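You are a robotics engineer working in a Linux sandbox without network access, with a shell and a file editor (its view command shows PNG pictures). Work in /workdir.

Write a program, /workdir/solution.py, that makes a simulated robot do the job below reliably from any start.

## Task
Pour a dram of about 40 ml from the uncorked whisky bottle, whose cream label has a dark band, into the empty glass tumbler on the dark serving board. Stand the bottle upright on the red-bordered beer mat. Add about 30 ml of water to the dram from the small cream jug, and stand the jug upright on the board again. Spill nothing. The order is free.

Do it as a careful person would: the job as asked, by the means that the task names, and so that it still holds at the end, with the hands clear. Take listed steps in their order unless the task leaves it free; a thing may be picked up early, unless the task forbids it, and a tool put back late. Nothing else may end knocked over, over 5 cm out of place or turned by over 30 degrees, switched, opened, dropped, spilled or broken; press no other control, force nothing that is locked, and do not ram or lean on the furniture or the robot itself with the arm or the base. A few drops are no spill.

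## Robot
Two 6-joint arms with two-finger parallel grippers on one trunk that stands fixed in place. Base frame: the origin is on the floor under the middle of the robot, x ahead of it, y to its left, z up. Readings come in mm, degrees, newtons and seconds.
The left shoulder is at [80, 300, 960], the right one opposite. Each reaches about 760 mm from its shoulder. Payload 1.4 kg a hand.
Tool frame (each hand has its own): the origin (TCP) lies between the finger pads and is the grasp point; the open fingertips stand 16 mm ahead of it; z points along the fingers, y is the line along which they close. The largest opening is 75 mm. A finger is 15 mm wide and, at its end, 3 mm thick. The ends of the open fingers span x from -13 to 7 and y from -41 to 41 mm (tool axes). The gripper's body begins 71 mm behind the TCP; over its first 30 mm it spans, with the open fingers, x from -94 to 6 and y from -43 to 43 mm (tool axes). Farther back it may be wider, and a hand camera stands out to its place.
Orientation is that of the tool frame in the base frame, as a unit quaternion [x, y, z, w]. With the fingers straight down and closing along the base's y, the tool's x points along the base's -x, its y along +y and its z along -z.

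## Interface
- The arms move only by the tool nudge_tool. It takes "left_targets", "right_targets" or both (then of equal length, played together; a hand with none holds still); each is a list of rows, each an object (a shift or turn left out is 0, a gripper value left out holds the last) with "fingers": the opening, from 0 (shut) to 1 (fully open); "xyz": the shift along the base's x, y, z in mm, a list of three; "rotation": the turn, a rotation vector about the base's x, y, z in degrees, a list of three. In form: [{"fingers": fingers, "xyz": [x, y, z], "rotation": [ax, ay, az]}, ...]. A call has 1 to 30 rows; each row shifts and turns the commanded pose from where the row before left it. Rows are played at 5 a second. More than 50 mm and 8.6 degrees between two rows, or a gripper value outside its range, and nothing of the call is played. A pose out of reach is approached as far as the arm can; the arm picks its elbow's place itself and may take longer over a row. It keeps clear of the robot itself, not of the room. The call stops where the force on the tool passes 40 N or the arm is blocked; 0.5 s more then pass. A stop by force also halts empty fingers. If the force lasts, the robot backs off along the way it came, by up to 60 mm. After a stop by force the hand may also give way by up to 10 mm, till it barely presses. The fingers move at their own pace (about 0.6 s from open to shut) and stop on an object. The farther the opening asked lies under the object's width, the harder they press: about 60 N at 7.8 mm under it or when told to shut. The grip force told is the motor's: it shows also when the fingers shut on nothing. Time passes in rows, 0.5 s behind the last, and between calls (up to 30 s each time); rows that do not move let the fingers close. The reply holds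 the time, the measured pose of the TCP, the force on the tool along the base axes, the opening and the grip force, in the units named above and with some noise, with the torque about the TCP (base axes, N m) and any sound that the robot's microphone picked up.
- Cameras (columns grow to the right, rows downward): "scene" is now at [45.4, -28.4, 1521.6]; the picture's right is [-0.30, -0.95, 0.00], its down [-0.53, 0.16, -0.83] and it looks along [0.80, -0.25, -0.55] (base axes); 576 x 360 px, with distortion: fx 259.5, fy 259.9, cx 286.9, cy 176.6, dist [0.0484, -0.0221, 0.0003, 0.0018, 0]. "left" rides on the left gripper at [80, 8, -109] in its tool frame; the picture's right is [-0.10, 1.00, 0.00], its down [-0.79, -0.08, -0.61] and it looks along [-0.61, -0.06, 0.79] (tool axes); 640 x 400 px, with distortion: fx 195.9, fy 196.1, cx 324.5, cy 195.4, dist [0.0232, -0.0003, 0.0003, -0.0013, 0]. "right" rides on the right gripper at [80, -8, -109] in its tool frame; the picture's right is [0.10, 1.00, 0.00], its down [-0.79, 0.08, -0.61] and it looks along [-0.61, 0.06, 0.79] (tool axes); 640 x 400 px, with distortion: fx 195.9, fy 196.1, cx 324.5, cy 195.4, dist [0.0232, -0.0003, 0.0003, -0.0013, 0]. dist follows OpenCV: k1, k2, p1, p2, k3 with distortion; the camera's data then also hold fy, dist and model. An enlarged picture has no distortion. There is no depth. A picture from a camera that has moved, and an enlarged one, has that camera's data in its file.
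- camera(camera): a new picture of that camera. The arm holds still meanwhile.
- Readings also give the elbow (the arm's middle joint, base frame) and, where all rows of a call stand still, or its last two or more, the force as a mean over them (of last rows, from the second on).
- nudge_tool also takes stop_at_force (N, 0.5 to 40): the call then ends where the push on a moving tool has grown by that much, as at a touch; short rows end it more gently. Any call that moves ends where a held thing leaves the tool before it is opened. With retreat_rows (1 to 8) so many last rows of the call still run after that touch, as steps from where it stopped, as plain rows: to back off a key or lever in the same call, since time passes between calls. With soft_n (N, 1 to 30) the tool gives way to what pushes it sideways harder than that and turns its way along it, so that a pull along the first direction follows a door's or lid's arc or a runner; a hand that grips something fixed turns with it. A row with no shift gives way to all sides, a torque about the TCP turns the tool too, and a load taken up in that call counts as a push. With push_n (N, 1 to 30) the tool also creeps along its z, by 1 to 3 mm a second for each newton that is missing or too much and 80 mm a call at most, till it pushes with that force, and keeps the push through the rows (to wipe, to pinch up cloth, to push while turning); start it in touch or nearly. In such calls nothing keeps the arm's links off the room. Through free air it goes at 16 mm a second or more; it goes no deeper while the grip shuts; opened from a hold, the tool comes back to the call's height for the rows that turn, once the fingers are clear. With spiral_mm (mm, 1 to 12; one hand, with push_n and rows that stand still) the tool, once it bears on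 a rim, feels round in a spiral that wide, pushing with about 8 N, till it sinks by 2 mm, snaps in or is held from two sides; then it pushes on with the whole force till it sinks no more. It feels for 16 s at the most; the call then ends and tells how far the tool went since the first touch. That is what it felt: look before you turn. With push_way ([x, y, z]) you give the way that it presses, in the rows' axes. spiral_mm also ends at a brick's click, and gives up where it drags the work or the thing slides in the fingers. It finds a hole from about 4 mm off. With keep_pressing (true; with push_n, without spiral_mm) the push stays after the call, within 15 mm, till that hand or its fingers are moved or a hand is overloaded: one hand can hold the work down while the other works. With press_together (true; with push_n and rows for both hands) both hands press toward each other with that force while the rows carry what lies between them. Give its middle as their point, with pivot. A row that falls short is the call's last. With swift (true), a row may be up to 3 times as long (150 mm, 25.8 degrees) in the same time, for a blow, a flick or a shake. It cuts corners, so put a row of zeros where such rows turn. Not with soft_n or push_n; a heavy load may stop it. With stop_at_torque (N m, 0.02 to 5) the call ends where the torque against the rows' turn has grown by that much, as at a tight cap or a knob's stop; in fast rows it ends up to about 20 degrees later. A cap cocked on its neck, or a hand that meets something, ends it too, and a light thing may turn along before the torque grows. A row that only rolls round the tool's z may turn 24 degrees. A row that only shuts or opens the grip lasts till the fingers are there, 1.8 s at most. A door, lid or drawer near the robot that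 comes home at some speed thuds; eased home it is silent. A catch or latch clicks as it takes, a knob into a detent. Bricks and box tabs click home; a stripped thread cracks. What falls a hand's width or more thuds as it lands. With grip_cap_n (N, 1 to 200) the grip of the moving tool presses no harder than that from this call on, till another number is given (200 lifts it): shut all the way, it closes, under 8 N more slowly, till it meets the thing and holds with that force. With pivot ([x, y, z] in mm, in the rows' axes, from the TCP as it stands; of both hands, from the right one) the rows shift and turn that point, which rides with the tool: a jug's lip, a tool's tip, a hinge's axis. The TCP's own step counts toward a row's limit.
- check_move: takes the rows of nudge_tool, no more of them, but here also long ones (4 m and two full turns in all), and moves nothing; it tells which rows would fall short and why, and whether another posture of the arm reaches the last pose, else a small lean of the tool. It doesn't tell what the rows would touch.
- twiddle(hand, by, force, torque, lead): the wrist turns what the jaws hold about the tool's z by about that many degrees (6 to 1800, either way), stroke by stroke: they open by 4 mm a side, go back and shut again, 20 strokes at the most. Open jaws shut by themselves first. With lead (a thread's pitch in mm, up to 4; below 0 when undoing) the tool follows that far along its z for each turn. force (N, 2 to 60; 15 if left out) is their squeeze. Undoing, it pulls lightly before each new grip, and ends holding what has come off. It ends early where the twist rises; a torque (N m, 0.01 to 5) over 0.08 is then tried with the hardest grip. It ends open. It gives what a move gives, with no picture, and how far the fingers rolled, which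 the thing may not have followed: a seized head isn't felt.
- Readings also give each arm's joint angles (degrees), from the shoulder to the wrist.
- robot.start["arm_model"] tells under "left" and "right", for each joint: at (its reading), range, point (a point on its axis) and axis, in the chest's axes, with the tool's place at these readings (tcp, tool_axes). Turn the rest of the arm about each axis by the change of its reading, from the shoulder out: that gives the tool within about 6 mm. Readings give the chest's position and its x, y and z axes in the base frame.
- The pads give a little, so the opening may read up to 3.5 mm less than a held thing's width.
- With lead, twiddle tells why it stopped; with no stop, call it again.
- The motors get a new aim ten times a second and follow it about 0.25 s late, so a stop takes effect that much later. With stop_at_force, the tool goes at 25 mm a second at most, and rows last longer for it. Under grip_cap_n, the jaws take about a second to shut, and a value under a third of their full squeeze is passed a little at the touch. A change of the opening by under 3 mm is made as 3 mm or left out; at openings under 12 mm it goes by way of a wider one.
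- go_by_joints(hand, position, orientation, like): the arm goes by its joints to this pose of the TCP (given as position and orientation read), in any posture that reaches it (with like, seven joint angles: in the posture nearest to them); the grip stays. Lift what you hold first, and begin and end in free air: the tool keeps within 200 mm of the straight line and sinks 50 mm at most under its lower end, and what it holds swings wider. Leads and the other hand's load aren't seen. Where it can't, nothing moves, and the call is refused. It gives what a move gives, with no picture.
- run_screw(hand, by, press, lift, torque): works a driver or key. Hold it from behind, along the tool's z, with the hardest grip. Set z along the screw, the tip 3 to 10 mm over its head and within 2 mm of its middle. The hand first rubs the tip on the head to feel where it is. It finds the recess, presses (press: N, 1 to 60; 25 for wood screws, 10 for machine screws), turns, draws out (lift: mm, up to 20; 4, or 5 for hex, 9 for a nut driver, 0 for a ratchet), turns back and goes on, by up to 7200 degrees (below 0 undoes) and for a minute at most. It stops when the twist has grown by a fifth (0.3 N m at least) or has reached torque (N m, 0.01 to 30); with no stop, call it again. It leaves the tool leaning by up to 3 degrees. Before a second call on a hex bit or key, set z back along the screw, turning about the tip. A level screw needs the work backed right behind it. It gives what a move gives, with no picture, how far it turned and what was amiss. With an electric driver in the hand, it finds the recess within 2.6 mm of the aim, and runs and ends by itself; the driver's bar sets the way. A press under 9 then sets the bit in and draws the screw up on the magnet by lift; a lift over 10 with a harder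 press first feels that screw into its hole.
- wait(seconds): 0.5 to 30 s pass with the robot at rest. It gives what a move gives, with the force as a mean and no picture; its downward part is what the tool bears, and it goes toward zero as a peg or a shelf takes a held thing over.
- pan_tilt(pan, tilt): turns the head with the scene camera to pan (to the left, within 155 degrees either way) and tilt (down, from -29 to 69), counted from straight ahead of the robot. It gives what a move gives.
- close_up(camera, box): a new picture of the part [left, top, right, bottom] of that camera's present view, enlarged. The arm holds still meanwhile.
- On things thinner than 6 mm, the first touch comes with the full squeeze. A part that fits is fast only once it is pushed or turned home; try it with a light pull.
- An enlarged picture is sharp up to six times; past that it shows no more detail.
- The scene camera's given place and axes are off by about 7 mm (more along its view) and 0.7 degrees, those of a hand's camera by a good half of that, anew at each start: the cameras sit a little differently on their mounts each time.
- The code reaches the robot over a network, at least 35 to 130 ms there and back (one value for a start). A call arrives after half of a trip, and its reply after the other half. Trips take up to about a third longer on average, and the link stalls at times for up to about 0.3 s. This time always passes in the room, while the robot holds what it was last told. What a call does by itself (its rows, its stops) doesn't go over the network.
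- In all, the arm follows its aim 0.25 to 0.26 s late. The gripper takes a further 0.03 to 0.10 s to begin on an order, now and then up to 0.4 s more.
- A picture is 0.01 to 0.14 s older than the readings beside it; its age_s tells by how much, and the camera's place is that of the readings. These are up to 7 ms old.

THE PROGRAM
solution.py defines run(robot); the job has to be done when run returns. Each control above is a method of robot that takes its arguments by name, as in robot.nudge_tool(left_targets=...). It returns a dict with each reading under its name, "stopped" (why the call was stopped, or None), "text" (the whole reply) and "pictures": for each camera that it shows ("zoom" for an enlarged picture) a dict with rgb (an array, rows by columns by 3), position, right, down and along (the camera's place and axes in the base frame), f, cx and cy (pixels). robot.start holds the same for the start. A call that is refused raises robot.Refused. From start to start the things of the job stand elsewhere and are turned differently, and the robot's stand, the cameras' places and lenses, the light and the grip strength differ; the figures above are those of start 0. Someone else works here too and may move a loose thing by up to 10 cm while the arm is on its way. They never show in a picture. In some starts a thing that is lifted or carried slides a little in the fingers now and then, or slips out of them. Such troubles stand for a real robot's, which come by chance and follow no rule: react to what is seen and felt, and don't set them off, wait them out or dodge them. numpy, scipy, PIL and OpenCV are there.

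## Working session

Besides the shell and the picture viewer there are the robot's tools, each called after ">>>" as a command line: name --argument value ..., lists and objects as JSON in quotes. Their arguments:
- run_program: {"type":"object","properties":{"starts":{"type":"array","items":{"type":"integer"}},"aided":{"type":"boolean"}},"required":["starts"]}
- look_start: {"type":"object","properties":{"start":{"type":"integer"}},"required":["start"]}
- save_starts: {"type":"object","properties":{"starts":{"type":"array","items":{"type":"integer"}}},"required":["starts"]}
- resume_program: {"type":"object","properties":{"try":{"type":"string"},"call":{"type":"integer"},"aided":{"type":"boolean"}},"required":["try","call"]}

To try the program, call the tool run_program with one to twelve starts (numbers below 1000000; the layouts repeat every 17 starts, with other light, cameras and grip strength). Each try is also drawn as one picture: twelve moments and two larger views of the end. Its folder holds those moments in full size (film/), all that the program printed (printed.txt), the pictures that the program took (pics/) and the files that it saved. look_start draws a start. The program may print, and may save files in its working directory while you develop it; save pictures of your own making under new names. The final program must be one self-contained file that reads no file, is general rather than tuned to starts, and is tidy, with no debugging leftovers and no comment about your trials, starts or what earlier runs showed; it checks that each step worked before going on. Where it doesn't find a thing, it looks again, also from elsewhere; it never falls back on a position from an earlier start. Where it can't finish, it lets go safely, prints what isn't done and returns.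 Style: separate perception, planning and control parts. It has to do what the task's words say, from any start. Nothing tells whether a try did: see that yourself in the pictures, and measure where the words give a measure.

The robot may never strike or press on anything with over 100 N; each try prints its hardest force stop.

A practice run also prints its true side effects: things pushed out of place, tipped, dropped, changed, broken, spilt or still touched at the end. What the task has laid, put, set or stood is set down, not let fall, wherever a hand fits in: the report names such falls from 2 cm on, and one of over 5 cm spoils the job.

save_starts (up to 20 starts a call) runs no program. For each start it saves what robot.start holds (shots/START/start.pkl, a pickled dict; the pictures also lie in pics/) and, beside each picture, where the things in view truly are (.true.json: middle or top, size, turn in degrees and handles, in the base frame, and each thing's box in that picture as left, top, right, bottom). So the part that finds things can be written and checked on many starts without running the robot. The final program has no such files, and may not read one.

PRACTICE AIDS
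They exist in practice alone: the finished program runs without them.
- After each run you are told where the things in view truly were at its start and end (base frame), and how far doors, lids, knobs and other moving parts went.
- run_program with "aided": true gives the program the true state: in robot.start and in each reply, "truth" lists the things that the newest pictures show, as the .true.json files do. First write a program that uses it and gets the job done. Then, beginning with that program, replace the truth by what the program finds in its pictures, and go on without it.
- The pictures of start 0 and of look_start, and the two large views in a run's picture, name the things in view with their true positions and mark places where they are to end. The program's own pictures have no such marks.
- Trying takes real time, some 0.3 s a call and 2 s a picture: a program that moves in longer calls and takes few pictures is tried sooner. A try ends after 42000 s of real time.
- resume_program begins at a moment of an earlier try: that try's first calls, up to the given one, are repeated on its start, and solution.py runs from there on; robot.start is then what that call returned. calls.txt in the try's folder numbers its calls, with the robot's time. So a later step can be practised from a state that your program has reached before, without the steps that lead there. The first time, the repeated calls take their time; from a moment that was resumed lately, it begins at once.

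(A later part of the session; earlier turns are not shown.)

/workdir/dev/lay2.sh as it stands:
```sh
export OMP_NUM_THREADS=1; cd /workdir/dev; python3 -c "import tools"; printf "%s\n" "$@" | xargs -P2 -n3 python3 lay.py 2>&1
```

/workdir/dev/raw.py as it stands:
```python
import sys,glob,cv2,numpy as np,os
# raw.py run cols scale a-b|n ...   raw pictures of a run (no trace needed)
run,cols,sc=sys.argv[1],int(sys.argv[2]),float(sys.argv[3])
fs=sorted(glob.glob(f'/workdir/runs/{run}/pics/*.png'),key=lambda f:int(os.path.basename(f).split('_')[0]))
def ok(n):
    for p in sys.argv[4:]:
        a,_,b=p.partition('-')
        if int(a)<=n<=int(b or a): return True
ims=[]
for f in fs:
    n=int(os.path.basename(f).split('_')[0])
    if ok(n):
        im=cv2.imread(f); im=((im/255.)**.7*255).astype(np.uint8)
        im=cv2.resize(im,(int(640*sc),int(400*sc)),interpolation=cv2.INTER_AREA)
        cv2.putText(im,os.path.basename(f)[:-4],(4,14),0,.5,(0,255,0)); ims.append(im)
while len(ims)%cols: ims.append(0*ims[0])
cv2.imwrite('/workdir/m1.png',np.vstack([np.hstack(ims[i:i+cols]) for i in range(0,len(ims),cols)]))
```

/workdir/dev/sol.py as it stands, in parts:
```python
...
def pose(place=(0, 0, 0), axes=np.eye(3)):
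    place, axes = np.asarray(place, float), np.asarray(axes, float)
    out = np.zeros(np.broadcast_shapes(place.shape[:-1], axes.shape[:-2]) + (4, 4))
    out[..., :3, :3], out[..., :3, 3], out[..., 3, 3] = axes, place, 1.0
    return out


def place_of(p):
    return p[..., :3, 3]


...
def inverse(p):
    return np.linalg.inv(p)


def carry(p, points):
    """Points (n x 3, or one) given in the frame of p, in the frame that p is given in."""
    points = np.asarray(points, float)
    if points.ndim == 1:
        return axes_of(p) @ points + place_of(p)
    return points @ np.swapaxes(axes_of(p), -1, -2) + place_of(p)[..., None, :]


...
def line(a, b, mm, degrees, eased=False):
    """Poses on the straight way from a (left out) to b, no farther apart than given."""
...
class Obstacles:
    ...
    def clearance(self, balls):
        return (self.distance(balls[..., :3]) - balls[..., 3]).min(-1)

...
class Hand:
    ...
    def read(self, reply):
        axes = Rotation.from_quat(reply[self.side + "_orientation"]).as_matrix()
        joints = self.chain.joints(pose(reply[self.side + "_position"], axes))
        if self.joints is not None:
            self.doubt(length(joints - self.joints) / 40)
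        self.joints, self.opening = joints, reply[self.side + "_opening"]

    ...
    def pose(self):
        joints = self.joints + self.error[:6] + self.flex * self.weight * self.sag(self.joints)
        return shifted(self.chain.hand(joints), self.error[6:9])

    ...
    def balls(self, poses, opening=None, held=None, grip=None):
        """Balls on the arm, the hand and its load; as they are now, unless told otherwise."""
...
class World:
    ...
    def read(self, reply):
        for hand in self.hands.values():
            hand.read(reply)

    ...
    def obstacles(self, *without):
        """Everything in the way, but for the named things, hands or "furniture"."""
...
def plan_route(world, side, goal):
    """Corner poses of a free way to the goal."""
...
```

View /workdir/m1.png

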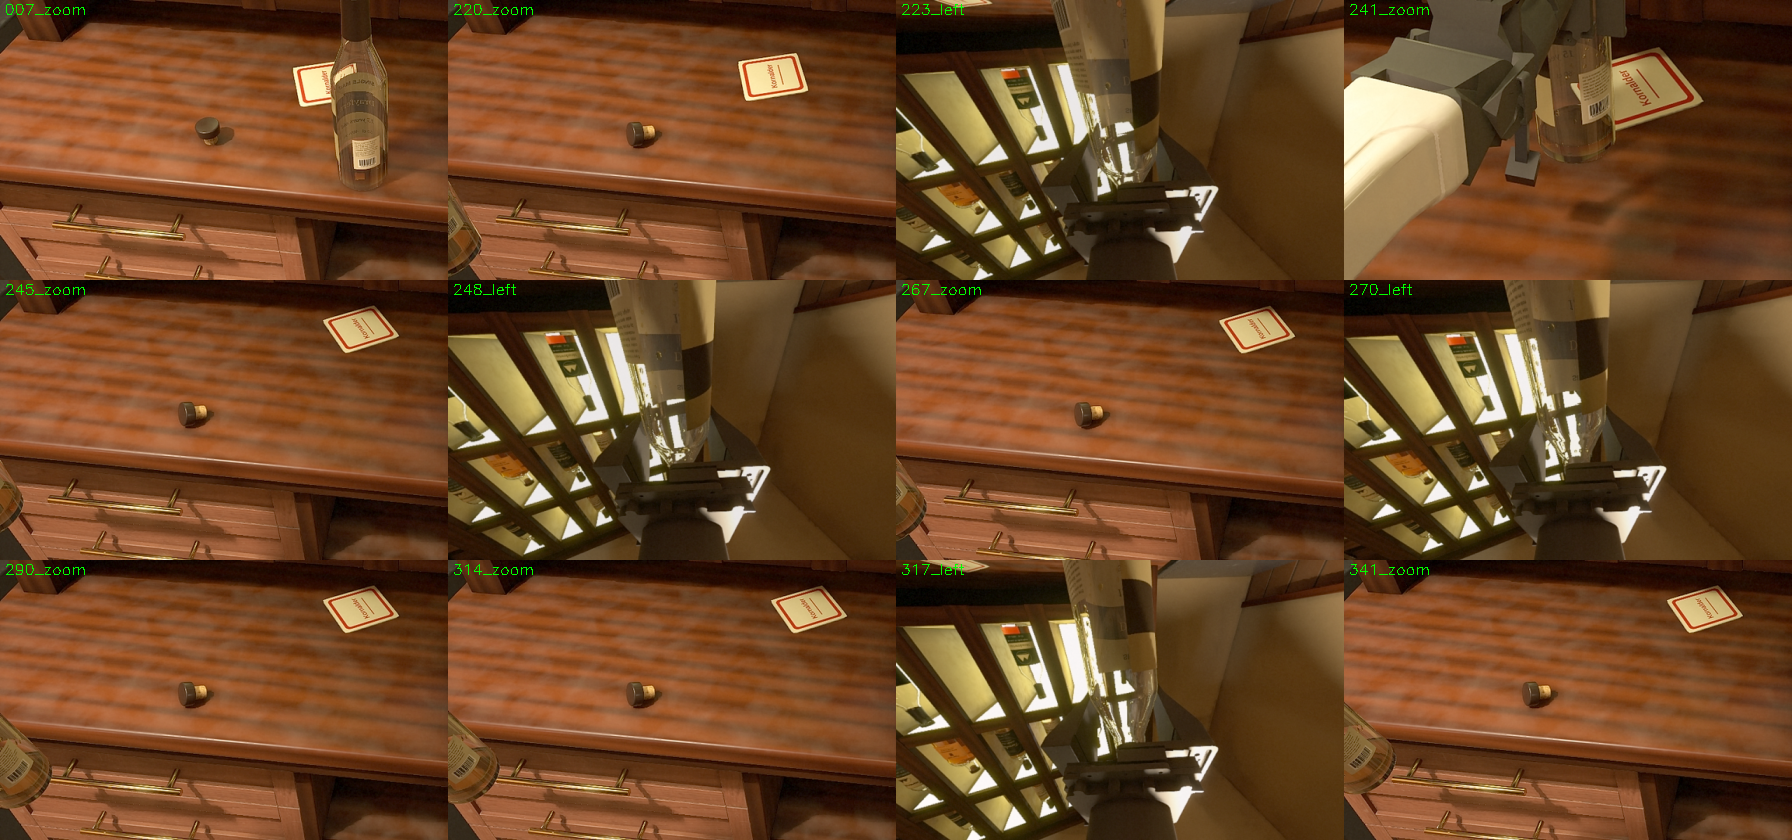

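```bash
cd /workdir/dev && cat > sd.py <<'E'
import glob,re,sys,numpy as np
np.set_printoptions(precision=1,suppress=True,linewidth=200)
vec=lambda s:np.array([float(x) for x in s.split()])
rows=[]
for d in sorted(sum((glob.glob('/workdir/runs/'+g) for g in sys.argv[2:]),[])):
    T=open(d+'/trace.txt').read().split('\n')
    for i,l in enumerate(T):
        if '> set_down' in l:
            held=[x for x in T[:i] if 'locate' in x][-1].split('w/ ')[1].split()[0]
            F=[]
            for x in T[i+1:]:
                if 'follow' not in x: break
                F.append(x)
            g=re.findall(r'\[(.*?)\]',F[-1]); w=F[0].split(' w ')[1].split()[0]
            rows.append((held,d[-3:],len(F),vec(g[0]),vec(g[1]),w))
for r in rows:
    if r[0]==sys.argv[1]: print(r[1],r[2],r[3].round(),r[4],'lean %.1f'%np.hypot(*r[4][3:5]),r[5])
for n in('jug','tumbler'):
    m=np.array([r[4] for r in rows if r[0]==n]); print(n,len(m),'z',m[:,2].min(),m[:,2].max(),'lean',np.hypot(m[:,3],m[:,4]).max())
E
python3 sd.py bottle '025_*' '026_*' '028_*' '024_*214'; grep -A12 "> stand" ../runs/026_start418/trace.txt | head -0; awk '/> stand/{c++} c==1' ../runs/026_start418/trace.txt | head -28 | cut -c1-170
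```

```text
214 5 [ 762.  108. 1042.] [ 0.6 -1.3  0.7 -0.4 -0.3 -0.3] lean 0.5 5.54
306 3 [ 680.  156. 1047.] [-0.6 -1.4 -0.7 -0.1  0.3 -0.2] lean 0.3 5.86
307 3 [ 704.  112. 1039.] [-0.7 -2.1  1.7 -0.3 -0.2 -0.3] lean 0.4 5.28
309 6 [ 719.  135. 1038.] [ 1.3  2.   6.7 -0.3 -0.9  0.2] lean 0.9 5.61
312 4 [ 714.  222. 1047.] [ 0.6  1.3  2.2 -0.2 -0.3  0.3] lean 0.4 5.62
313 3 [ 627.  139. 1046.] [ 0.4 -1.6  1.9 -0.1 -0.1 -0.3] lean 0.1 5.76
315 3 [ 639.  268. 1043.] [ 0.4 -0.1  2.   0.1 -0.2 -0.1] lean 0.2 5.74
316 5 [ 762.  112. 1051.] [-1.3  0.9 -6.3  0.6  1.3 -0. ] lean 1.4 5.92
317 4 [ 571.  282. 1040.] [ 0.4  1.   1.6 -0.2 -0.1  0.2] lean 0.2 5.73
318 8 [ 652.  150. 1043.] [-0.1 -0.9  0.3 -0.1 -0.1 -0.1] lean 0.1 5.70
320 8 [ 717.  287. 1043.] [ 0.9 -1.3  1.3  0.1  0.  -0.2] lean 0.1 6.22
321 6 [ 627.  152. 1050.] [ 0.6  0.7 -0.1 -0.   0.1  0. ] lean 0.1 5.99
322 8 [ 614.  267. 1054.] [ 0.2  0.6  1.6 -0.1 -0.   0. ] lean 0.1 5.56
408 4 [ 687.  158. 1044.] [ 1.1 -1.8  2.7 -0.2 -0.4  0.1] lean 0.4 5.60
410 4 [ 511.  249. 1041.] [-0.2 -0.2  0.  -0.4 -0.3 -0.3] lean 0.5 5.68
411 4 [ 710.  133. 1037.] [ 1.1  0.3  6.5 -0.  -1.1 -0.1] lean 1.1 5.46
413 3 [ 574.  222. 1043.] [ 0.8 -0.7  1.  -0.3 -0.1  0.2] lean 0.3 6.14
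414 4 [ 712.  224. 1041.] [ 1.4 -1.1  5.2 -0.1 -1.  -0.1] lean 1.0 5.66
416 4 [ 614.  241. 1052.] [-0.9 -1.3 -3.   0.2  0.5 -0.3] lean 0.5 5.73
417 4 [ 649.  278. 1048.] [ 0.3  0.   2.8 -0.2 -0.3 -0.1] lean 0.4 5.64
418 5 [ 776.  119. 1044.] [ 1.  -0.7  4.  -0.3 -0.8 -0.1] lean 0.9 5.58
420 5 [ 640.  147. 1042.] [-0.3  1.2  2.4 -0.2 -0.2  0. ] lean 0.3 5.52
420 6 [ 633.  151. 1039.] [ 0.5 -0.8 -0.8 -0.1  0.1 -0.2] lean 0.1 5.52
421 5 [ 641.  207. 1041.] [ 0.  -0.9  3.8  0.2 -0.4  0.1] lean 0.4 5.44
422 4 [ 721.  282. 1048.] [ 1.5 -1.5  1.3  0.1 -0.2 -0.1] lean 0.2 5.66
424 4 [ 613.  264. 1047.] [ 0.7  1.2  2.6 -0.  -0.3  0.1] lean 0.3 5.83
510 5 [ 690.  161. 1041.] [-0.1 -0.2  4.9 -0.1 -0.7 -0.1] lean 0.7 5.65
511 4 [ 712.  118. 1047.] [ 0.2 -0.8  1.9 -0.2  0.1  0.2] lean 0.2 5.85
514 3 [ 531.  214. 1049.] [ 0.8 -1.1  2.7 -0.1 -0.3 -0.1] lean 0.3 5.47
516 6 [ 705.  232. 1047.] [-1.1  1.2  3.  -0.3 -0.1  0.2] lean 0.3 5.85
517 5 [ 627.  141. 1050.] [-0.8 -2.  -1.7  0.3  0.2 -0.4] lean 0.4 4.94
519 4 [ 654.  266. 1044.] [ 0.7 -0.2  3.2 -0.1 -0.5 -0. ] lean 0.5 5.65
521 4 [ 545.  274. 1041.] [ 0.5 -0.5  1.5 -0.2 -0.2 -0. ] lean 0.3 5.77
522 3 [ 638.  138. 1042.] [-1.3 -1.5  0.4 -0.1  0.1 -0. ] lean 0.1 5.92
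523 4 [ 635.  213. 1046.] [-0.2  0.9  3.7 -0.1 -0.4  0.1] lean 0.4 6.21
524 3 [ 715.  294. 1043.] [-0.   1.   2.6 -0.  -0.2  0.2] lean 0.2 5.82
525 6 [ 639.  145. 1052.] [-0.1  1.8 -8.3  0.8  1.1  0.2] lean 1.4 6.16
526 5 [ 619.  257. 1048.] [ 0.4  0.2  2.2 -0.2 -0.2 -0. ] lean 0.3 6.13
jug 92 z -8.4 6.9 lean 1.6401219466856725
tumbler 26 z 0.3 11.2 lean 1.746424919657298
168  174.7 > stand
168  174.7 stand [771.2 119.3 905. ] y-100 l0.0 dt 0.01
168  174.7 route left [ 687.   31. 1111.] [ 772.  122. 1071.] dt 0.28
170  182.7   follow left 29 [ 772.   121.5 1070.5] miss [-1.8  0.8 12.8 -0.4 -1.3  0.5] bias [-0.  -0.3  0.2 -0.8 -0.1 -0.2] w 5.58 o 64.20
171  184.2   follow left 3 [ 772.   121.5 1070.5] miss [ 0.1  0.3  2.5 -0.1 -0.3  0.4] bias [-0.1 -0.4  0.  -0.9  0.3 -0.3] w 5.58 o 64.20
172  184.2 locate left [-0.2 -1.1  0.3  0.3 -0.1 -0.4] err [ 1.8  0.1  0.1  3.6 -2.8  0.9 21.2  5.3 -2.8  0.1] w/ bottle dt 0.05
175  184.2 fit bottle [-4.5  2.3  0.1  0.1 -0.1 -3.9] score 0.61 [('s', 0.6, 0.66), ('l', 0.65, 0.2), ('r', 0, 0.0)] dt 0.21
175  184.2 fit bottle [-4.2  2.1  0.1  0.1 -0.1 -2.8] score 0.61 [('s', 0.6, 0.66), ('l', 0.64, 0.2), ('r', 0, 0.0)] dt 0.13
175  184.2 fit bottle [-0.4 -1.9 10.7 -1.1  0.6 -1. ] score 0.57 [('s', 0.62, 0.68), ('l', 0.4, 0.23), ('r', 0, 0.0)] dt 0.13
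175  184.2 fit bottle [16.4  0.7 12.9 -0.5 -3.  -0.1] score 0.41 [('s', 0.46, 0.65), ('l', 0.23, 0.29), ('r', 0, 0.0)] dt 0.13
175  184.2 fit bottle [ 0.  -2.9 10.6 -1.1  0.4 -3.3] score 0.34 [('s', 0.36, 0.52), ('l', 0.32, 0.37), ('r', 0, 0.0)] dt 0.13
176  184.2 fit mat [-0.3 -0.4  0.   0.   0.  -0. ] score 0.89 [('s', 0.89, 0.52)] dt 0.10
176  184.2 > set_down
177  187.7   follow left 5 [ 776.3  119.3 1053.3] miss [ 0.5  0.   2.4 -0.2 -0.4 -0.3] bias [ 0.  -0.4 -0.  -1.1 -0.  -0.4] w 5.58 o 64.20
178  189.0   follow left 2 [ 776.3  119.3 1053.3] miss [-0.6 -0.8 -2.2  0.2  0.5  0. ] bias [-0.1 -0.3 -0.2 -0.5  0.1 -0.3] w 5.58 o 64.20
179  190.4   follow left 2 [ 776.3  119.3 1053.3] miss [ 0.8  1.1  1.5 -0.1 -0.3  0.1] bias [ 0.  -0.2 -0.4 -0.7  0.1 -0.3] w 5.58 o 64.20
180  192.2   follow left 6 [ 776.3  119.3 1045.3] miss [-0.3 -2.6  1.7 -0.1 -0.5 -0.1] bias [ 0.  -0.2 -0.4 -0.7  0.1 -0.3] w 5.58 o 64.20
181  194.8   follow left 8 [ 776.3  119.3 1043.8] miss [ 1.  -0.7  4.  -0.3 -0.8 -0.1] bias [ 0.  -0.2 -0.1 -0.4  0.1 -0.2] w 0.00 o 64.20
181  194.8 > release
182  195.6   follow left 1 [ 777.2  118.6 1047.9] miss [-0.1 -0.9  0.9  0.1 -0.2 -0.1] bias [ 0.1 -0.1  0.2 -0.1  0.1 -0.1] w 0.00 o 64.20
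184  200.2   follow left 12 [ 692.7  126.8 1052.8] miss [ 1.6 -0.8 -6.1  0.3  0.6 -0.2] bias [ 0.   0.5 -0.1  0.1  0.  -0.1] w 0.00 o 75.00
184  200.2 > look_round
184  200.2 route left [ 300.  360. 1080.] [ 300.  360. 1080.] dt 0.18
185  205.8   follow left 22 [ 300.  360. 1080.] miss [-0.4 -0.4 -0.2  0.2 -0.1 -0.1] bias [-0.1  0.3  0.1 -0.   0.1 -0.1] w 0.00 o 75.00
189  205.8 search board [ 642.4 -252.5  903. ] y-6 l0.0 0.73 1.00 dt 0.92
189  205.8 search jug [ 604.3 -246.9  931. ] y43 l0.0 0.78 1.00 dt 0.52
189  205.8 search bottle [777.8 117.5 903. ] y-6 l0.0 0.55 1.00 dt 0.51
189  205.8 search jar [ 582.1 -375.7  931. ] y-6 l0.0 0.61 1.00 dt 0.30
```

```bash
cd /workdir && export OMP_NUM_THREADS=1; grep -E "ring|calm|tilt|TROUBLE|fit gauge| pour " runs/029_start1021/trace.txt | awk '$1>120 && $1<470' | awk '{ if ($3=="ring") printf "%d:%s/%s ", $2,$4,$5; else if ($3=="calm") printf "[%s] ", $4; else if ($3=="tilt") printf "T%s ", $4; else if ($3!="fit") printf "\n%s\n", substr($0,1,150) }'; echo; python3 dev/raw.py 029_start1021 4 0.7 155 165 171 189 250 264 277 289 317 352 480 512
```

```text
142:0.00/0.31 144:0.00/0.27 146:0.00/0.29 [0.00] T92.92 T86.92 151:0.00/0.27 153:0.00/0.30 155:0.00/0.31 [0.00] T95.23 T89.23 165:0.00/0.65 167:0.00/0.46 169:21.18/0.78 171:19.78/0.86 173:0.00/0.65 176:0.00/0.61 178:30.33/0.75 180:18.38/0.83 182:17.68/0.92 184:0.00/0.63 186:17.68/0.90 189:0.00/0.70 
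164  189.0 TROUBLE pour/read the level in the tumbler cannot be read
T68 
174  200.0 pour (np.float64(240.0), 0, array([42.8, 19.6, 16.3, 14.4, 14.1, 13.7, 13.3])) [ 382.6 -182.4 1076.1] h12 p22 dt 0.18
221:0.00/0.53 223:0.00/0.57 225:0.00/0.57 [0.00] T74.00 T68.00 235:0.00/0.55 237:0.00/0.47 239:0.00/0.57 [0.00] T80.00 T74.00 244:11.40/0.71 246:0.00/0.66 248:0.00/0.49 250:0.00/0.68 [0.00] T82.15 T76.15 260:0.00/0.52 262:0.00/0.50 264:0.00/0.67 [0.00] T84.31 T78.31 268:19.78/0.76 270:21.89/0.83 273:22.59/0.75 275:0.00/0.68 277:0.00/0.62 279:8.61/0.77 281:0.00/0.52 283:29.62/0.76 285:0.00/0.66 287:0.00/0.63 289:0.00/0.70 [0.00] T86.46 T80.46 294:26.10/0.71 296:23.29/0.77 298:26.10/0.95 300:20.48/0.77 302:0.00/0.69 304:23.99/1.03 306:0.00/0.66 308:0.00/0.56 310:26.10/0.83 313:0.00/0.53 315:9.30/0.81 317:0.00/0.64 
283  317.0 TROUBLE pour/read the level in the tumbler cannot be read
T68 
293  328.0 pour (np.float64(240.0), 0, array([42.8, 19.6, 16.3, 14.4, 14.1, 13.7, 13.3])) [ 375.4  -65.5 1076.1] h14 p22 dt 0.22
348:0.00/0.66 350:0.00/0.51 352:0.00/0.67 [0.00] T74.00 T68.00 362:0.00/0.62 364:0.00/0.66 366:0.00/0.61 [0.00] T80.00 T74.00 370:0.00/0.54 372:22.59/0.83 374:0.00/0.65 376:0.00/0.61 378:0.00/0.61 [0.00] T82.15 T76.15 388:10.70/0.81 390:0.00/0.62 392:0.00/0.59 394:21.18/0.73 396:20.48/0.87 398:21.89/0.77 400:0.00/0.41 402:0.00/0.64 404:0.00/0.68 [0.00] T84.31 T78.31 409:7.22/0.83 411:0.00/0.60 413:25.40/0.84 415:0.00/0.34 417:0.00/0.65 419:0.00/0.53 [0.00] T86.46 T80.46 423:0.00/0.55 425:0.00/0.69 427:0.00/0.51 [0.00] T88.62 T82.62 437:27.51/0.84 439:0.00/0.62 441:0.00/0.52 443:0.00/0.45 [0.00] T90.77 T84.77 447:0.00/0.69 449:15.58/0.91 451:0.00/0.66 453:0.00/0.62 455:7.91/0.75 457:25.40/0.75 459:23.99/0.89 462:0.00/0.62 464:0.00/0.53 466:0.00/0.61 [0.00] T92.92 T86.92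 470:24.70/0.79 472:19.78/0.85 474:25.40/0.71 476:0.00/0.67 478:0.00/0.58 480:0.00/0.60 [0.00] T95.33 T89.33 490:7.22/0.83 492:7.91/1.25 494:7.91/1.27 [7.68] T97.82 T91.82 498:25.40/1.35 500:26.10/1.38 502:26.10/1.37 [25.87] T99.34 T93.34 506:40.94/1.49 508:38.81/1.41 510:38.81/1.43 
```

View /workdir/m1.png

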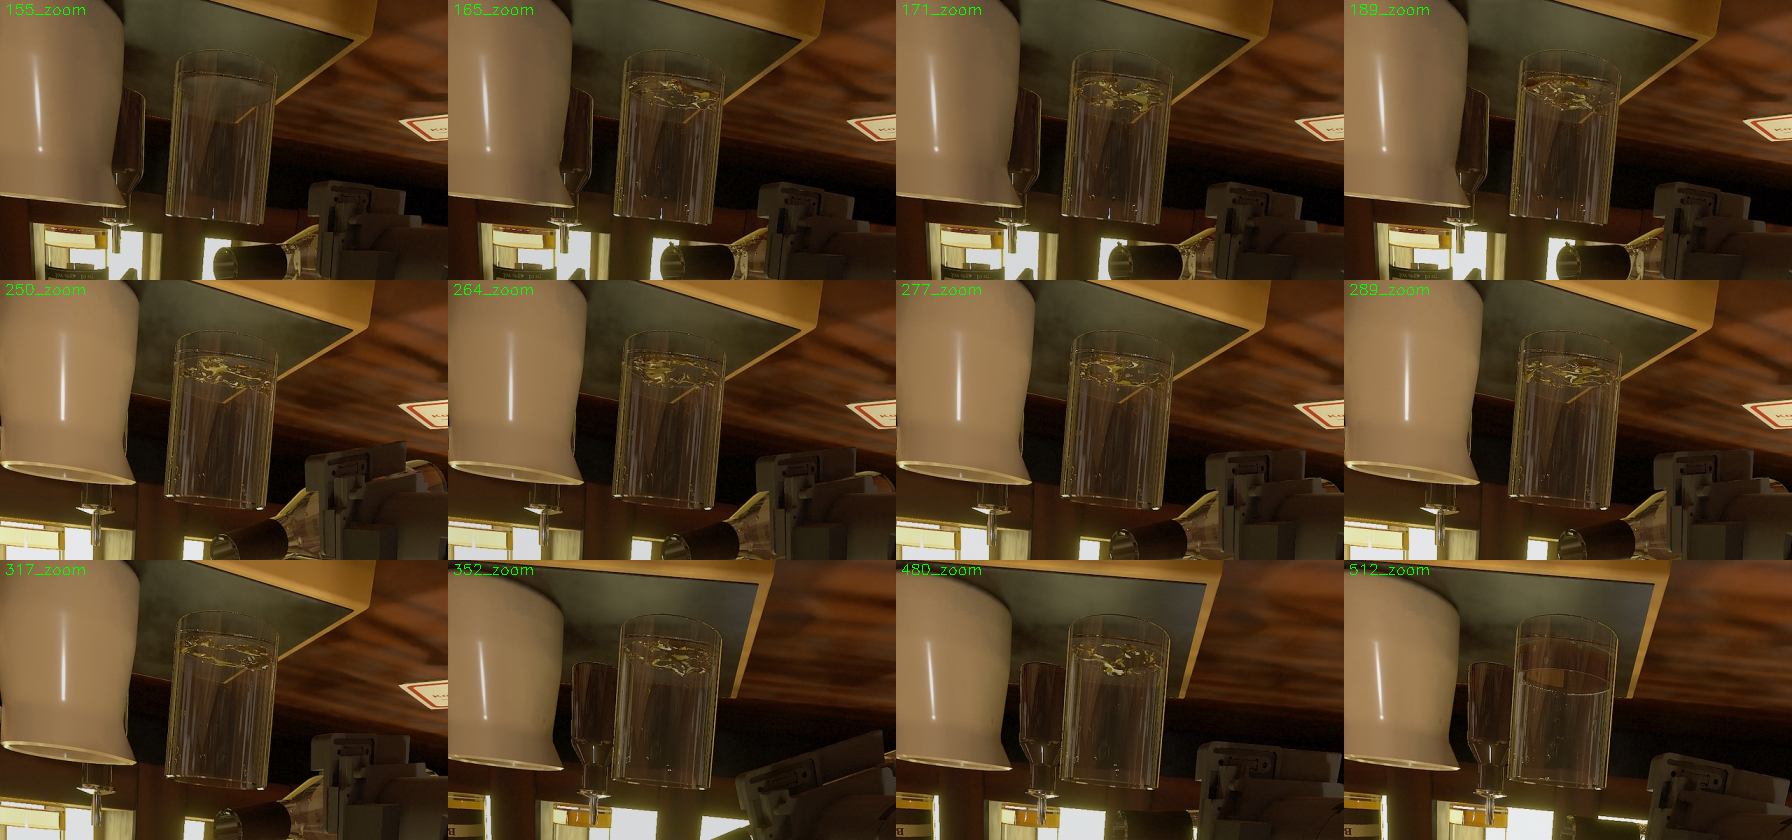

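```bash
cd /workdir && cat runs/02[678]_*/trace.txt runs/029_start1030/trace.txt | awk '$3=="calm" && $4>0 {print $5, int($4)}' | sort -n | head -24 | tr '\n' '|'; echo; cat runs/02[678]_*/trace.txt | awk '$3=="calm" && $4>0' | wc -l; cat runs/02[678]_*/trace.txt | awk '$3=="calm" && $4==0 {print $5}' | sort -n | tail -12 | tr '\n' ' '; echo; grep -h -A1 -B14 "TROUBLE" runs/02[4568]_*/trace.txt | grep TROUBLE | cut -c12-120 | sed 's/.*TROUBLE//' | sort | uniq -c | sort -rn; cat dev/g15.py | head -40; cat dev/lay.py
```

```text
1.06 15|1.12 40|1.12 61|1.13 10|1.13 14|1.13 40|1.13 53|1.14 40|1.15 40|1.15 43|1.15 45|1.16 43|1.17 43|1.17 64|1.17 69|1.18 44|1.18 73|1.19 44|1.19 9|1.20 43|1.20 44|1.21 43|1.21 43|1.22 11|
212
0.40 0.41 0.41 0.41 0.43 0.50 0.52 0.57 0.57 0.58 0.59 0.61 
     22  plan_serving there is no free way to bring the jug to the tumbler
      9  put_away/plan_stand there is no free way to stand the tumbler
      6  pick_up/grip/follow the jug slipped out of the fingers
      3  stand/travel/follow the jug slipped out of the fingers
      2  pour/travel/follow the jug slipped out of the fingers
      2  pick_up/grip/follow the bottle slipped out of the fingers
      1  stand/travel/settle the left hand does not get to its aim
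      1  stand/set_down/settle the left hand does not get to its aim
      1  pick_up/settle the right hand does not get to its aim
      1  pick_up/grip/follow the tumbler slipped out of the fingers
      1  pick_up/confirm the jug is not seen where it stood
from v import *
import dataclasses
D=pickle.load(open('GG.pkl','rb'))
def rises(v,P):
    shade=np.log(v.rgb[...,1].astype(np.float32)+14)
    w=cv2.GaussianBlur(sample(shade,v.project(P)),(0,0),3.5,sigmaY=1.4)
    return np.tanh(np.gradient(w,.25,axis=0)/.1).mean(1)
a=np.arange(-60,61,5.)
def arc(near,z,step): return stroke(compass(near+a)*29.7+np.outer(z-3.8*(a/60)**2,UP),step)
VAR={'0':lambda n:[], 'f':lambda n:[ring(29.7,11,n,70,1)],'ff':lambda n:[ring(29.7,11,n,70,1),ring(30.8,-1,n,70,2)],'fa':lambda n:[ring(29.7,11,n,70,1.5),arc(n,9.5,1.5)],'ffa':lambda n:[ring(29.7,11,n,70,1),arc(n,9.5,1),ring(30.8,-1,n,70,2)]}
k=sys.argv[1]
sol.KINDS['tumbler']=dataclasses.replace(KINDS['tumbler'],outline=lambda eye:np.vstack([tumbler_outline(eye),*VAR[k](bearing(eye))]))
rows={}
for d in D:
    v=view(d['i']); A=compass(d['near']+np.arange(-55,56))
    fits=[fit([v],'tumbler',shifted(d['guess'],by*compass(d['near'])),(2,2,1.5,0,0,0)) for by in range(-10,16,5)]
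    l=d['last'] if d['held']=='bottle' else d['first']; u=view(l); u.camera=v.camera; r=[]
    for f in fits:
        H=np.arange(18,40,.25); e=rises(u,place_of(f.pose)+H[:,None,None]*UP+np.multiply.outer(np.interp(H,*np.transpose(TUMBLER_INSIDE)[::-1]),A)); r.append((f.score,H[e.argmax()]))
    s,lev=max(r); rows.setdefault(d['run'],[]).append((lev,s-max([x for x,y in r if abs(y-lev)>1.2],default=0),s))
R=np.array([r for r in rows.values() if len(r)==2]); df=R[:,1,0]-R[:,0,0]
print(k,'mean',R[...,0].mean(0),'diff sd %.2f'%df.std(),np.sort(df)[[0,1,-2,-1]],'margin',np.sort(100*R[...,1].ravel())[:8].round(1),np.median(R[...,1]).round(3),'417',rows['026_start417'][0][0],rows['026_start417'][1][0])
from tools import *
T="""675,17/563,-149/685,162/562,-262,68/596,-264,-95
584,121/596,-145/709,111/553,-254,-97/615,-278,-97
628,171/543,-18/505,265/567,-167,-97/616,-151,-84
652,-26/646,-162/703,138/532,-298,-136/588,-301,-97
569,83/555,-79/539,203/543,-207,-129/592,-200,-89
702,117/614,-23/563,214/594,-151,-90/659,-167,-90
528,196/692,26/707,222/587,-137,44/643,-122,-86
505,135/572,8/645,279/538,-122,-86/604,-134,-86
578,39/615,-113/761,103/573,-269,-140/627,-266,-96
690,216/595,20/554,282/607,-116,-83/673,-125,-83
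532,109/679,-30/641,142/563,-63,-72/610,-177,-86
526,186/573,15/640,211/550,-95,-85/616,-106,-85
648,144/694,-18/715,293/621,-174,-88/686,-161,-85
616,15/556,-112/631,142/544,-253,-98/601,-264,-94
608,134/570,-17/604,261/653,-189,5/629,-154,-87
600,0/585,-150/640,120/540,-278,85/600,-285,-93
600,110/556,-50/626,235/545,-178,129/608,-185,-86"""
wrap=lambda a:(a+180)%360-180
IDS=[0,1,2,3,4,5,6,9,10,11,12,13,14,15,16,7,8]
def world(i):
    b,t,m,j,B=[[float(x) for x in p.split(',')] for p in T.split('\n')[IDS.index(i%17)].split('/')]
    R=np.random.default_rng(i); U=R.uniform
    if i>16: B=[U(585,690),U(-305,-100),U(-97,-83)]
    r={'time_s':0,'chest position':[0,0,960]}
    for s,g in(('left',1),('right',-1)):
        P=hand_pose((300,360*g,1080),-20*g,55); r[s+'_position']=place_of(P); r[s+'_orientation']=Rotation.from_matrix(axes_of(P)).as_quat(); r[s+'_opening']=75
    w=World(r); Bd=standing((*B[:2],903),B[2]+90); w.room_yaw=B[2]+90
    for s,g in(('left',1),('right',-1)): w.hands[s].mount=pose((80,8*g,-109),turn(turn_of(np.array([[-.1*g,1,0],[-.79,-.08*g,-.61],[-.61,-.06*g,.79]]).T)))
    w.things=dict(board=Bd,bottle=standing((*b,903)),tumbler=standing((*t,931)),mat=standing((*m,903)),jug=standing(np.r_[j[:2],931]+16*compass(j[2]+180),j[2]+180),jar=standing(carry(Bd,(-50,-127,28))),dasher=standing(carry(Bd,(50,63,28))))
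    while i>16:
        t,j,b,m=[carry(Bd,p) for p in((U(-62,80),U(110,155),28),(U(-70,10),U(-40,35) if U()<.85 else U(35,135),28),(U(-93,58),U(270,336),0),(U(-96,95),U(314,450),0))]
        w.things.update(bottle=standing(b),tumbler=standing(t),mat=standing(m),jug=standing(j,U(40,110) if U()<.6 else U(0,360)))
        if length(b-m)>105 and length(j-place_of(w.things['jar']))>104 and all(w.obstacles('left','right','furniture',n).clearance(moved_balls(w.things[n],vessel_balls(n)))>8 for n in('jug','tumbler')) and t[0]<700 and m[0]<765 and b[0]<705: break
    import os
    if os.environ.get('SH'):
        sh=eval(os.environ['SH']); w.things={k:shifted(v,(*sh,0)) for k,v in w.things.items()}
    return w
def put(h,P): h.joints=h.joints_for(P)
out=[]
def tr(w,h,P):
    try: plan_route(w,h.side,P)
    except Trouble:
        O=w.obstacles(h.side,h.held); L=line(h.pose,P,25,8); print(h.held,place_of(h.pose).round(),h.joints.round(),place_of(P).round(),h.joints_for(P).round(),O.clearance(h.balls(np.array([h.pose,P]))),joint_room(h.joints_for(L)).round(),O.clearance(h.balls(L)).round()); raise
    put(h,P)
def handle(w,v,t):
        if v is GLASS: w.shift=t
        G=t.grip; g=t.at@inverse(G)
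        h=w.hands[t.side]; o=w.hands['left' if t.side=='right' else 'right']; home=w.things[v.name]
        out.append(f"{v.name[0]}{t.side[0]} h{bearing(g[:3,2]):.0f} p{-np.degrees(np.arcsin(g[2,2])):.0f} d{wrap(yaw_of(g@G)-bearing(g[:3,2])):.0f} c{hold_costs(w,h,v.name,t.at[None],G[None])[0,0]:.1f}")
        up=LIFT
        tr(w,h,backed_off(g,85)); put(h,shifted(g,up*UP)); del w.things[v.name]; h.held=v.name; h.grip=G; h.opening=65
        if t.move_to is None:
            c,p=best_pour(w,h,v,G,w.things['tumbler']); cw,W=best_watch(w,h.side,p); cheapest([(cw,W)],"watch"); tr(w,o,W)
            tr(w,h,shifted(p.hold(w.things['tumbler'],v.tilts[0]),8*UP))
            tr(w,o,park_pose(o)); s=plan_stand(w,h,mat_stands(w) if v is WHISKY else board_stands(w,home),room_for(w,getattr(w,"shift",None)) if v is WATER else None)
            e=place_of(W@o.mount)-place_of(w.things['tumbler']); out[-1]+=f" pour{p.heading:.0f}/{p.skew}+{p.raised} g{p.finger_gap:.0f} c{c:.2f} w{bearing(e):.0f},{length(e):.0f}"
            if v is WHISKY: out[-1]=f"b{c:.1f}"
            out[-1]+=f" W{cw:.1f}"
        else: s=plan_stand(w,h,stands_near(w,t.move_to)); out[-1]+=f" MOVE {gap(t.at,s)[[0,1,5]].round().astype(int)}"
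        tr(w,h,shifted(s,up*UP)@inverse(G)); h.held=None; h.opening=75; w.things[v.name]=s; put(h,backed_off(s@inverse(G),85)); tr(w,h,park_pose(h)); tr(w,o,park_pose(o))
def sim(w,verb=True):
    out.clear(); home=place_of(w.things['tumbler'])
    for v in(WHISKY,WATER):
      for k in range(6):
        t=(v is WHISKY and plan_view(w)) or plan_serving(w,v); handle(w,t.vessel,t)
        if t.move_to is None: break
    if length(home-place_of(w.things['tumbler']))>LEEWAY: handle(w,GLASS,plan_return(w,GLASS,stands_near(w,pose(home))))
    return out
if __name__=='__main__':
    import traceback
    for i in [int(a) for a in sys.argv[1:]] or IDS:
        t0=time.time()
        try: print(i,*sim(world(i)),'%.0fs'%(time.time()-t0),sep=' | ',flush=True)
        except Trouble as e: print(i,'FAIL',*out,e,[f.lineno for f in traceback.extract_tb(e.__traceback__)])
```

```bash
cd /workdir && ls runs/029_start1026/pics | grep png | sed 's/.png//; s/_zoom/z/; s/_left/l/; s/_right/r/; s/_scene/s/' | tr '\n' ' ' | cut -c380-1500; python3 - <<'E'
import glob
r=[]
for f in glob.glob('/workdir/runs/02[678]_*/trace.txt'):
    s=[]
    for l in open(f):
        w=l.split()
        if w[2]=='ring': s.append(float(w[4]))
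        if w[2]=='calm':
            if float(w[3])>0: r.append((max(s[:3]),s,w[3],f[-13:-10]))
            s=[]
print(); [print(x) for x in sorted(r)[:5]]
print(sorted((min(x[1]),x[1],x[2]) for x in r)[:8])
E
```

```text
 155l 156z 157l 158z 164z 166z 168z 170z 175z 177z 179z 184z 186z 188z 190z 194r 197l 198z 199l 200z 201z 212z 213z 214z 215z 216l 218r 221r 222z 223z 225r 226z 227z 228r 229z 232r 233z 241r 242z 243z 244z 248r 249z 250z 251z 265z 266z 267z 268z 269l 271r 274l 275z 276z 278l 279z 280z 281l 282z 285l 286z 294l 295z 296z 297z 299l 300z 301z 302z 311z 312z 313z 314z 315l 316r 319l 320z 321z 323l 324z 325z 326l 327z 329l 330z 338l 339z 340z 341z 345l 346z 347z 348z 356z 357z 358z 359z 360l 362r 364l 365z 366z 368l 369z 370z 371l 372z 374l 375z 386z 387z 388z 389z 390l 391r 394l 395z 396z 398l 399z 400z 401l 402z 404l 405z 411l 412z 413z 414z 416r 417z 418z 423z 424z 425z 426z 427l 428r 430r 431z 432z 434r 435z 436z 438r 439z 440z 442r 443z 444z 445z 447z 450z 452z 454z 456z 458z 459l 460z 461z 462z 467z 469z 471z 475z 477z 479z 480l 481z 482z 483z 489z 491z 493z 494l 495z 496z 497z 502z 504z 506z 508z 512z 514z 516z 518z 522r 526l 527z 528z 529z 537z 538z 539z 540z 541l 543r 545l 546z 547z 549l 550z 551z 552l 553z 557l 558z 565l 566z 567z 568z 571l 572z 573z 574z 584z 585z 586z 587z 588l 589r 

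(1.08, [0.97, 0.59, 1.08, 1.34, 1.32, 1.3], '10.70', '408')
(1.13, [1.12, 1.12, 1.13], '40.23', '420')
(1.13, [1.13, 1.12, 1.12], '40.23', '420')
(1.14, [1.11, 1.12, 1.14], '40.23', '420')
(1.15, [0.86, 1.14, 1.15, 1.13], '10.47', '420')
[(0.59, [0.97, 0.59, 1.08, 1.34, 1.32, 1.3], '10.70'), (0.86, [0.86, 1.14, 1.15, 1.13], '10.47'), (0.98, [0.98, 1.35, 1.3, 1.33], '9.30'), (1.03, [1.03, 1.27, 1.25, 1.26], '8.38'), (1.05, [1.05, 1.21, 1.06], '15.12'), (1.07, [1.07, 1.35, 1.38, 1.42], '10.70'), (1.11, [1.11, 1.12, 1.14], '40.23'), (1.12, [1.12, 1.12, 1.13], '40.23')]
```

```bash
cd /workdir && python3 dev/raw.py 029_start1026 3 0.8 391 416 417 418 428 430 431 432 425
```

```text
(no output)
```

View /workdir/m1.png

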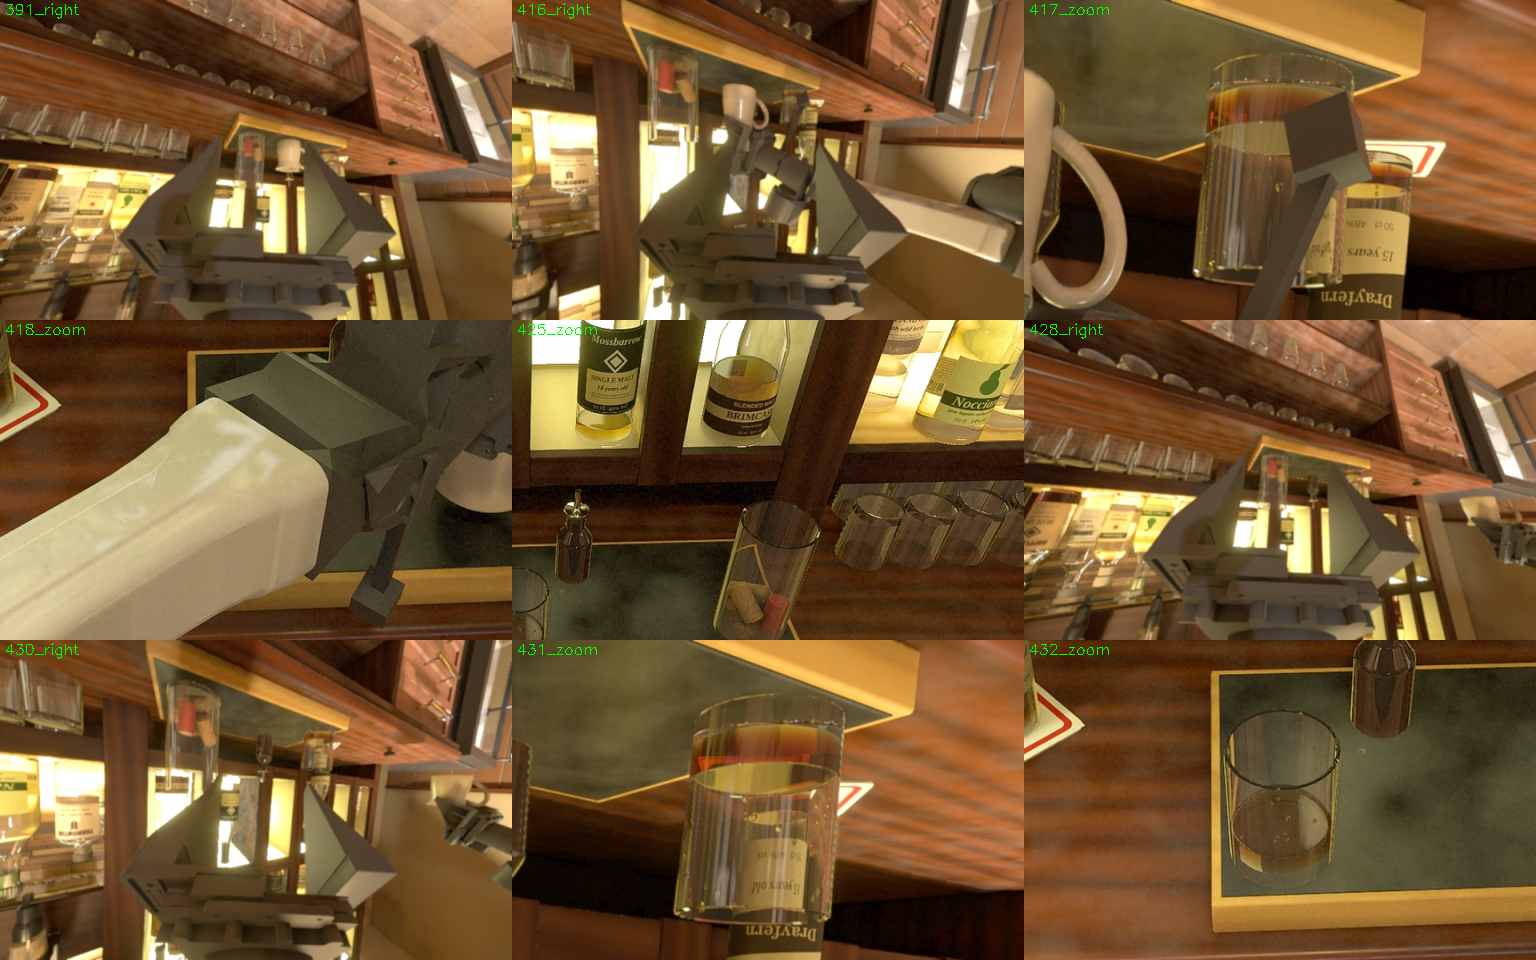

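```bash
cd /workdir && cat dev/ed.py && cd dev && python3 - <<'E'
s=open('lay.py').read()
s=s.replace("""    try: plan_route(w,h.side,P)
""","""    try:
        t0=time.time(); R=[h.pose,*plan_route(w,h.side,P)]
        if h.held and os.environ.get('RT'):
            L=np.vstack([h.pose[None]]+[line(a,b,10,4) for a,b in zip(R,R[1:])]); loc=carry(inverse(w.things['board']),place_of(L@h.grip)); z=loc[:,2]-(0 if h.held=='bottle' else 28)
            cl=w.obstacles('left','right',h.held).clearance(h.balls(L))
            open(os.environ['RT'],'a').write(f"{CUR[0]} {h.held} {z.max()-max(z[0],z[-1]):.0f} {loc[:,0].min():.0f} {min(loc[0,0],loc[-1,0])-loc[:,0].min():.0f} {cl.min():.0f} {min(cl[0],cl[-1]):.0f} {len(L)} {time.time()-t0:.1f} {loc[:,1].max()-max(loc[0,1],loc[-1,1]):.0f}\\n")
""").replace("out=[]\n","out=[];CUR=[0]\n").replace("        t0=time.time()\n        try: print","        t0=time.time(); CUR[0]=i\n        try: print").replace("    import os\n","")
open('lay.py','w').write(s)
E
cat > rt.py <<'E'
import sys,numpy as np
for f in sys.argv[1:]:
  R=[l.split() for l in open(f)]
  for n in('bottle','jug','tumbler'):
    A=np.array([[float(x) for x in r[2:]] for r in R if r[1]==n])
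    print(f,n,len(A),'rise',np.percentile(A[:,0],[50,80,95,100]),'front',np.percentile(A[:,1],[20,5,0]),'clear',np.percentile(A[:,3],[50,20,5,0]),'below ends',np.percentile(A[:,4]-A[:,3],[80,95,100]),'dt',A[:,6].mean().round(1),A[:,6].max(),'left',A[:,7].max())
E
rm -f /tmp/rt0; RT=/tmp/rt0 bash lay2.sh $(seq 0 28) > /tmp/l0; grep -c FAIL /tmp/l0; python3 rt.py /tmp/rt0; grep "^1 " /tmp/rt0
```

```text
def sub(f,a,b,n=1):
    f='/workdir/'+f; s=open(f).read(); assert s.count(a)==n,(f,a,s.count(a)); open(f,'w').write(s.replace(a,b))
def cut(f,a,b,new):
    f='/workdir/'+f; s=open(f).read(); assert s.count(a)==1,(f,a,s.count(a)); i=s.index(a); j=s.index(b,i) if b else len(s); open(f,'w').write(s[:i]+new+s[j:])
1
/tmp/rt0 bottle 58 rise [ 0.    0.    5.85 79.  ] front [-64.6  -81.45 -96.  ] clear [25. 25. 25. 23.] below ends [0. 0. 1.] dt 0.2 0.3 left 12.0
/tmp/rt0 jug 84 rise [ 0. 40. 40. 81.] front [ -95.2 -157.  -255. ] clear [13. 10. 10.  6.] below ends [0. 0. 3.] dt 0.1 0.2 left 12.0
/tmp/rt0 tumbler 20 rise [40. 40. 40. 40.] front [ -97. -114. -114.] clear [24.   24.   22.85 20.  ] below ends [0. 0. 0.] dt 0.2 0.2 left 12.0
1 bottle 0 -79 0 25 25 25 0.2 7
1 bottle 0 46 0 27 27 24 0.2 6
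1 jug 0 -64 0 24 24 14 0.1 0
1 jug 0 -115 57 13 13 22 0.1 0
1 jug 0 -115 57 13 13 22 0.2 0
```

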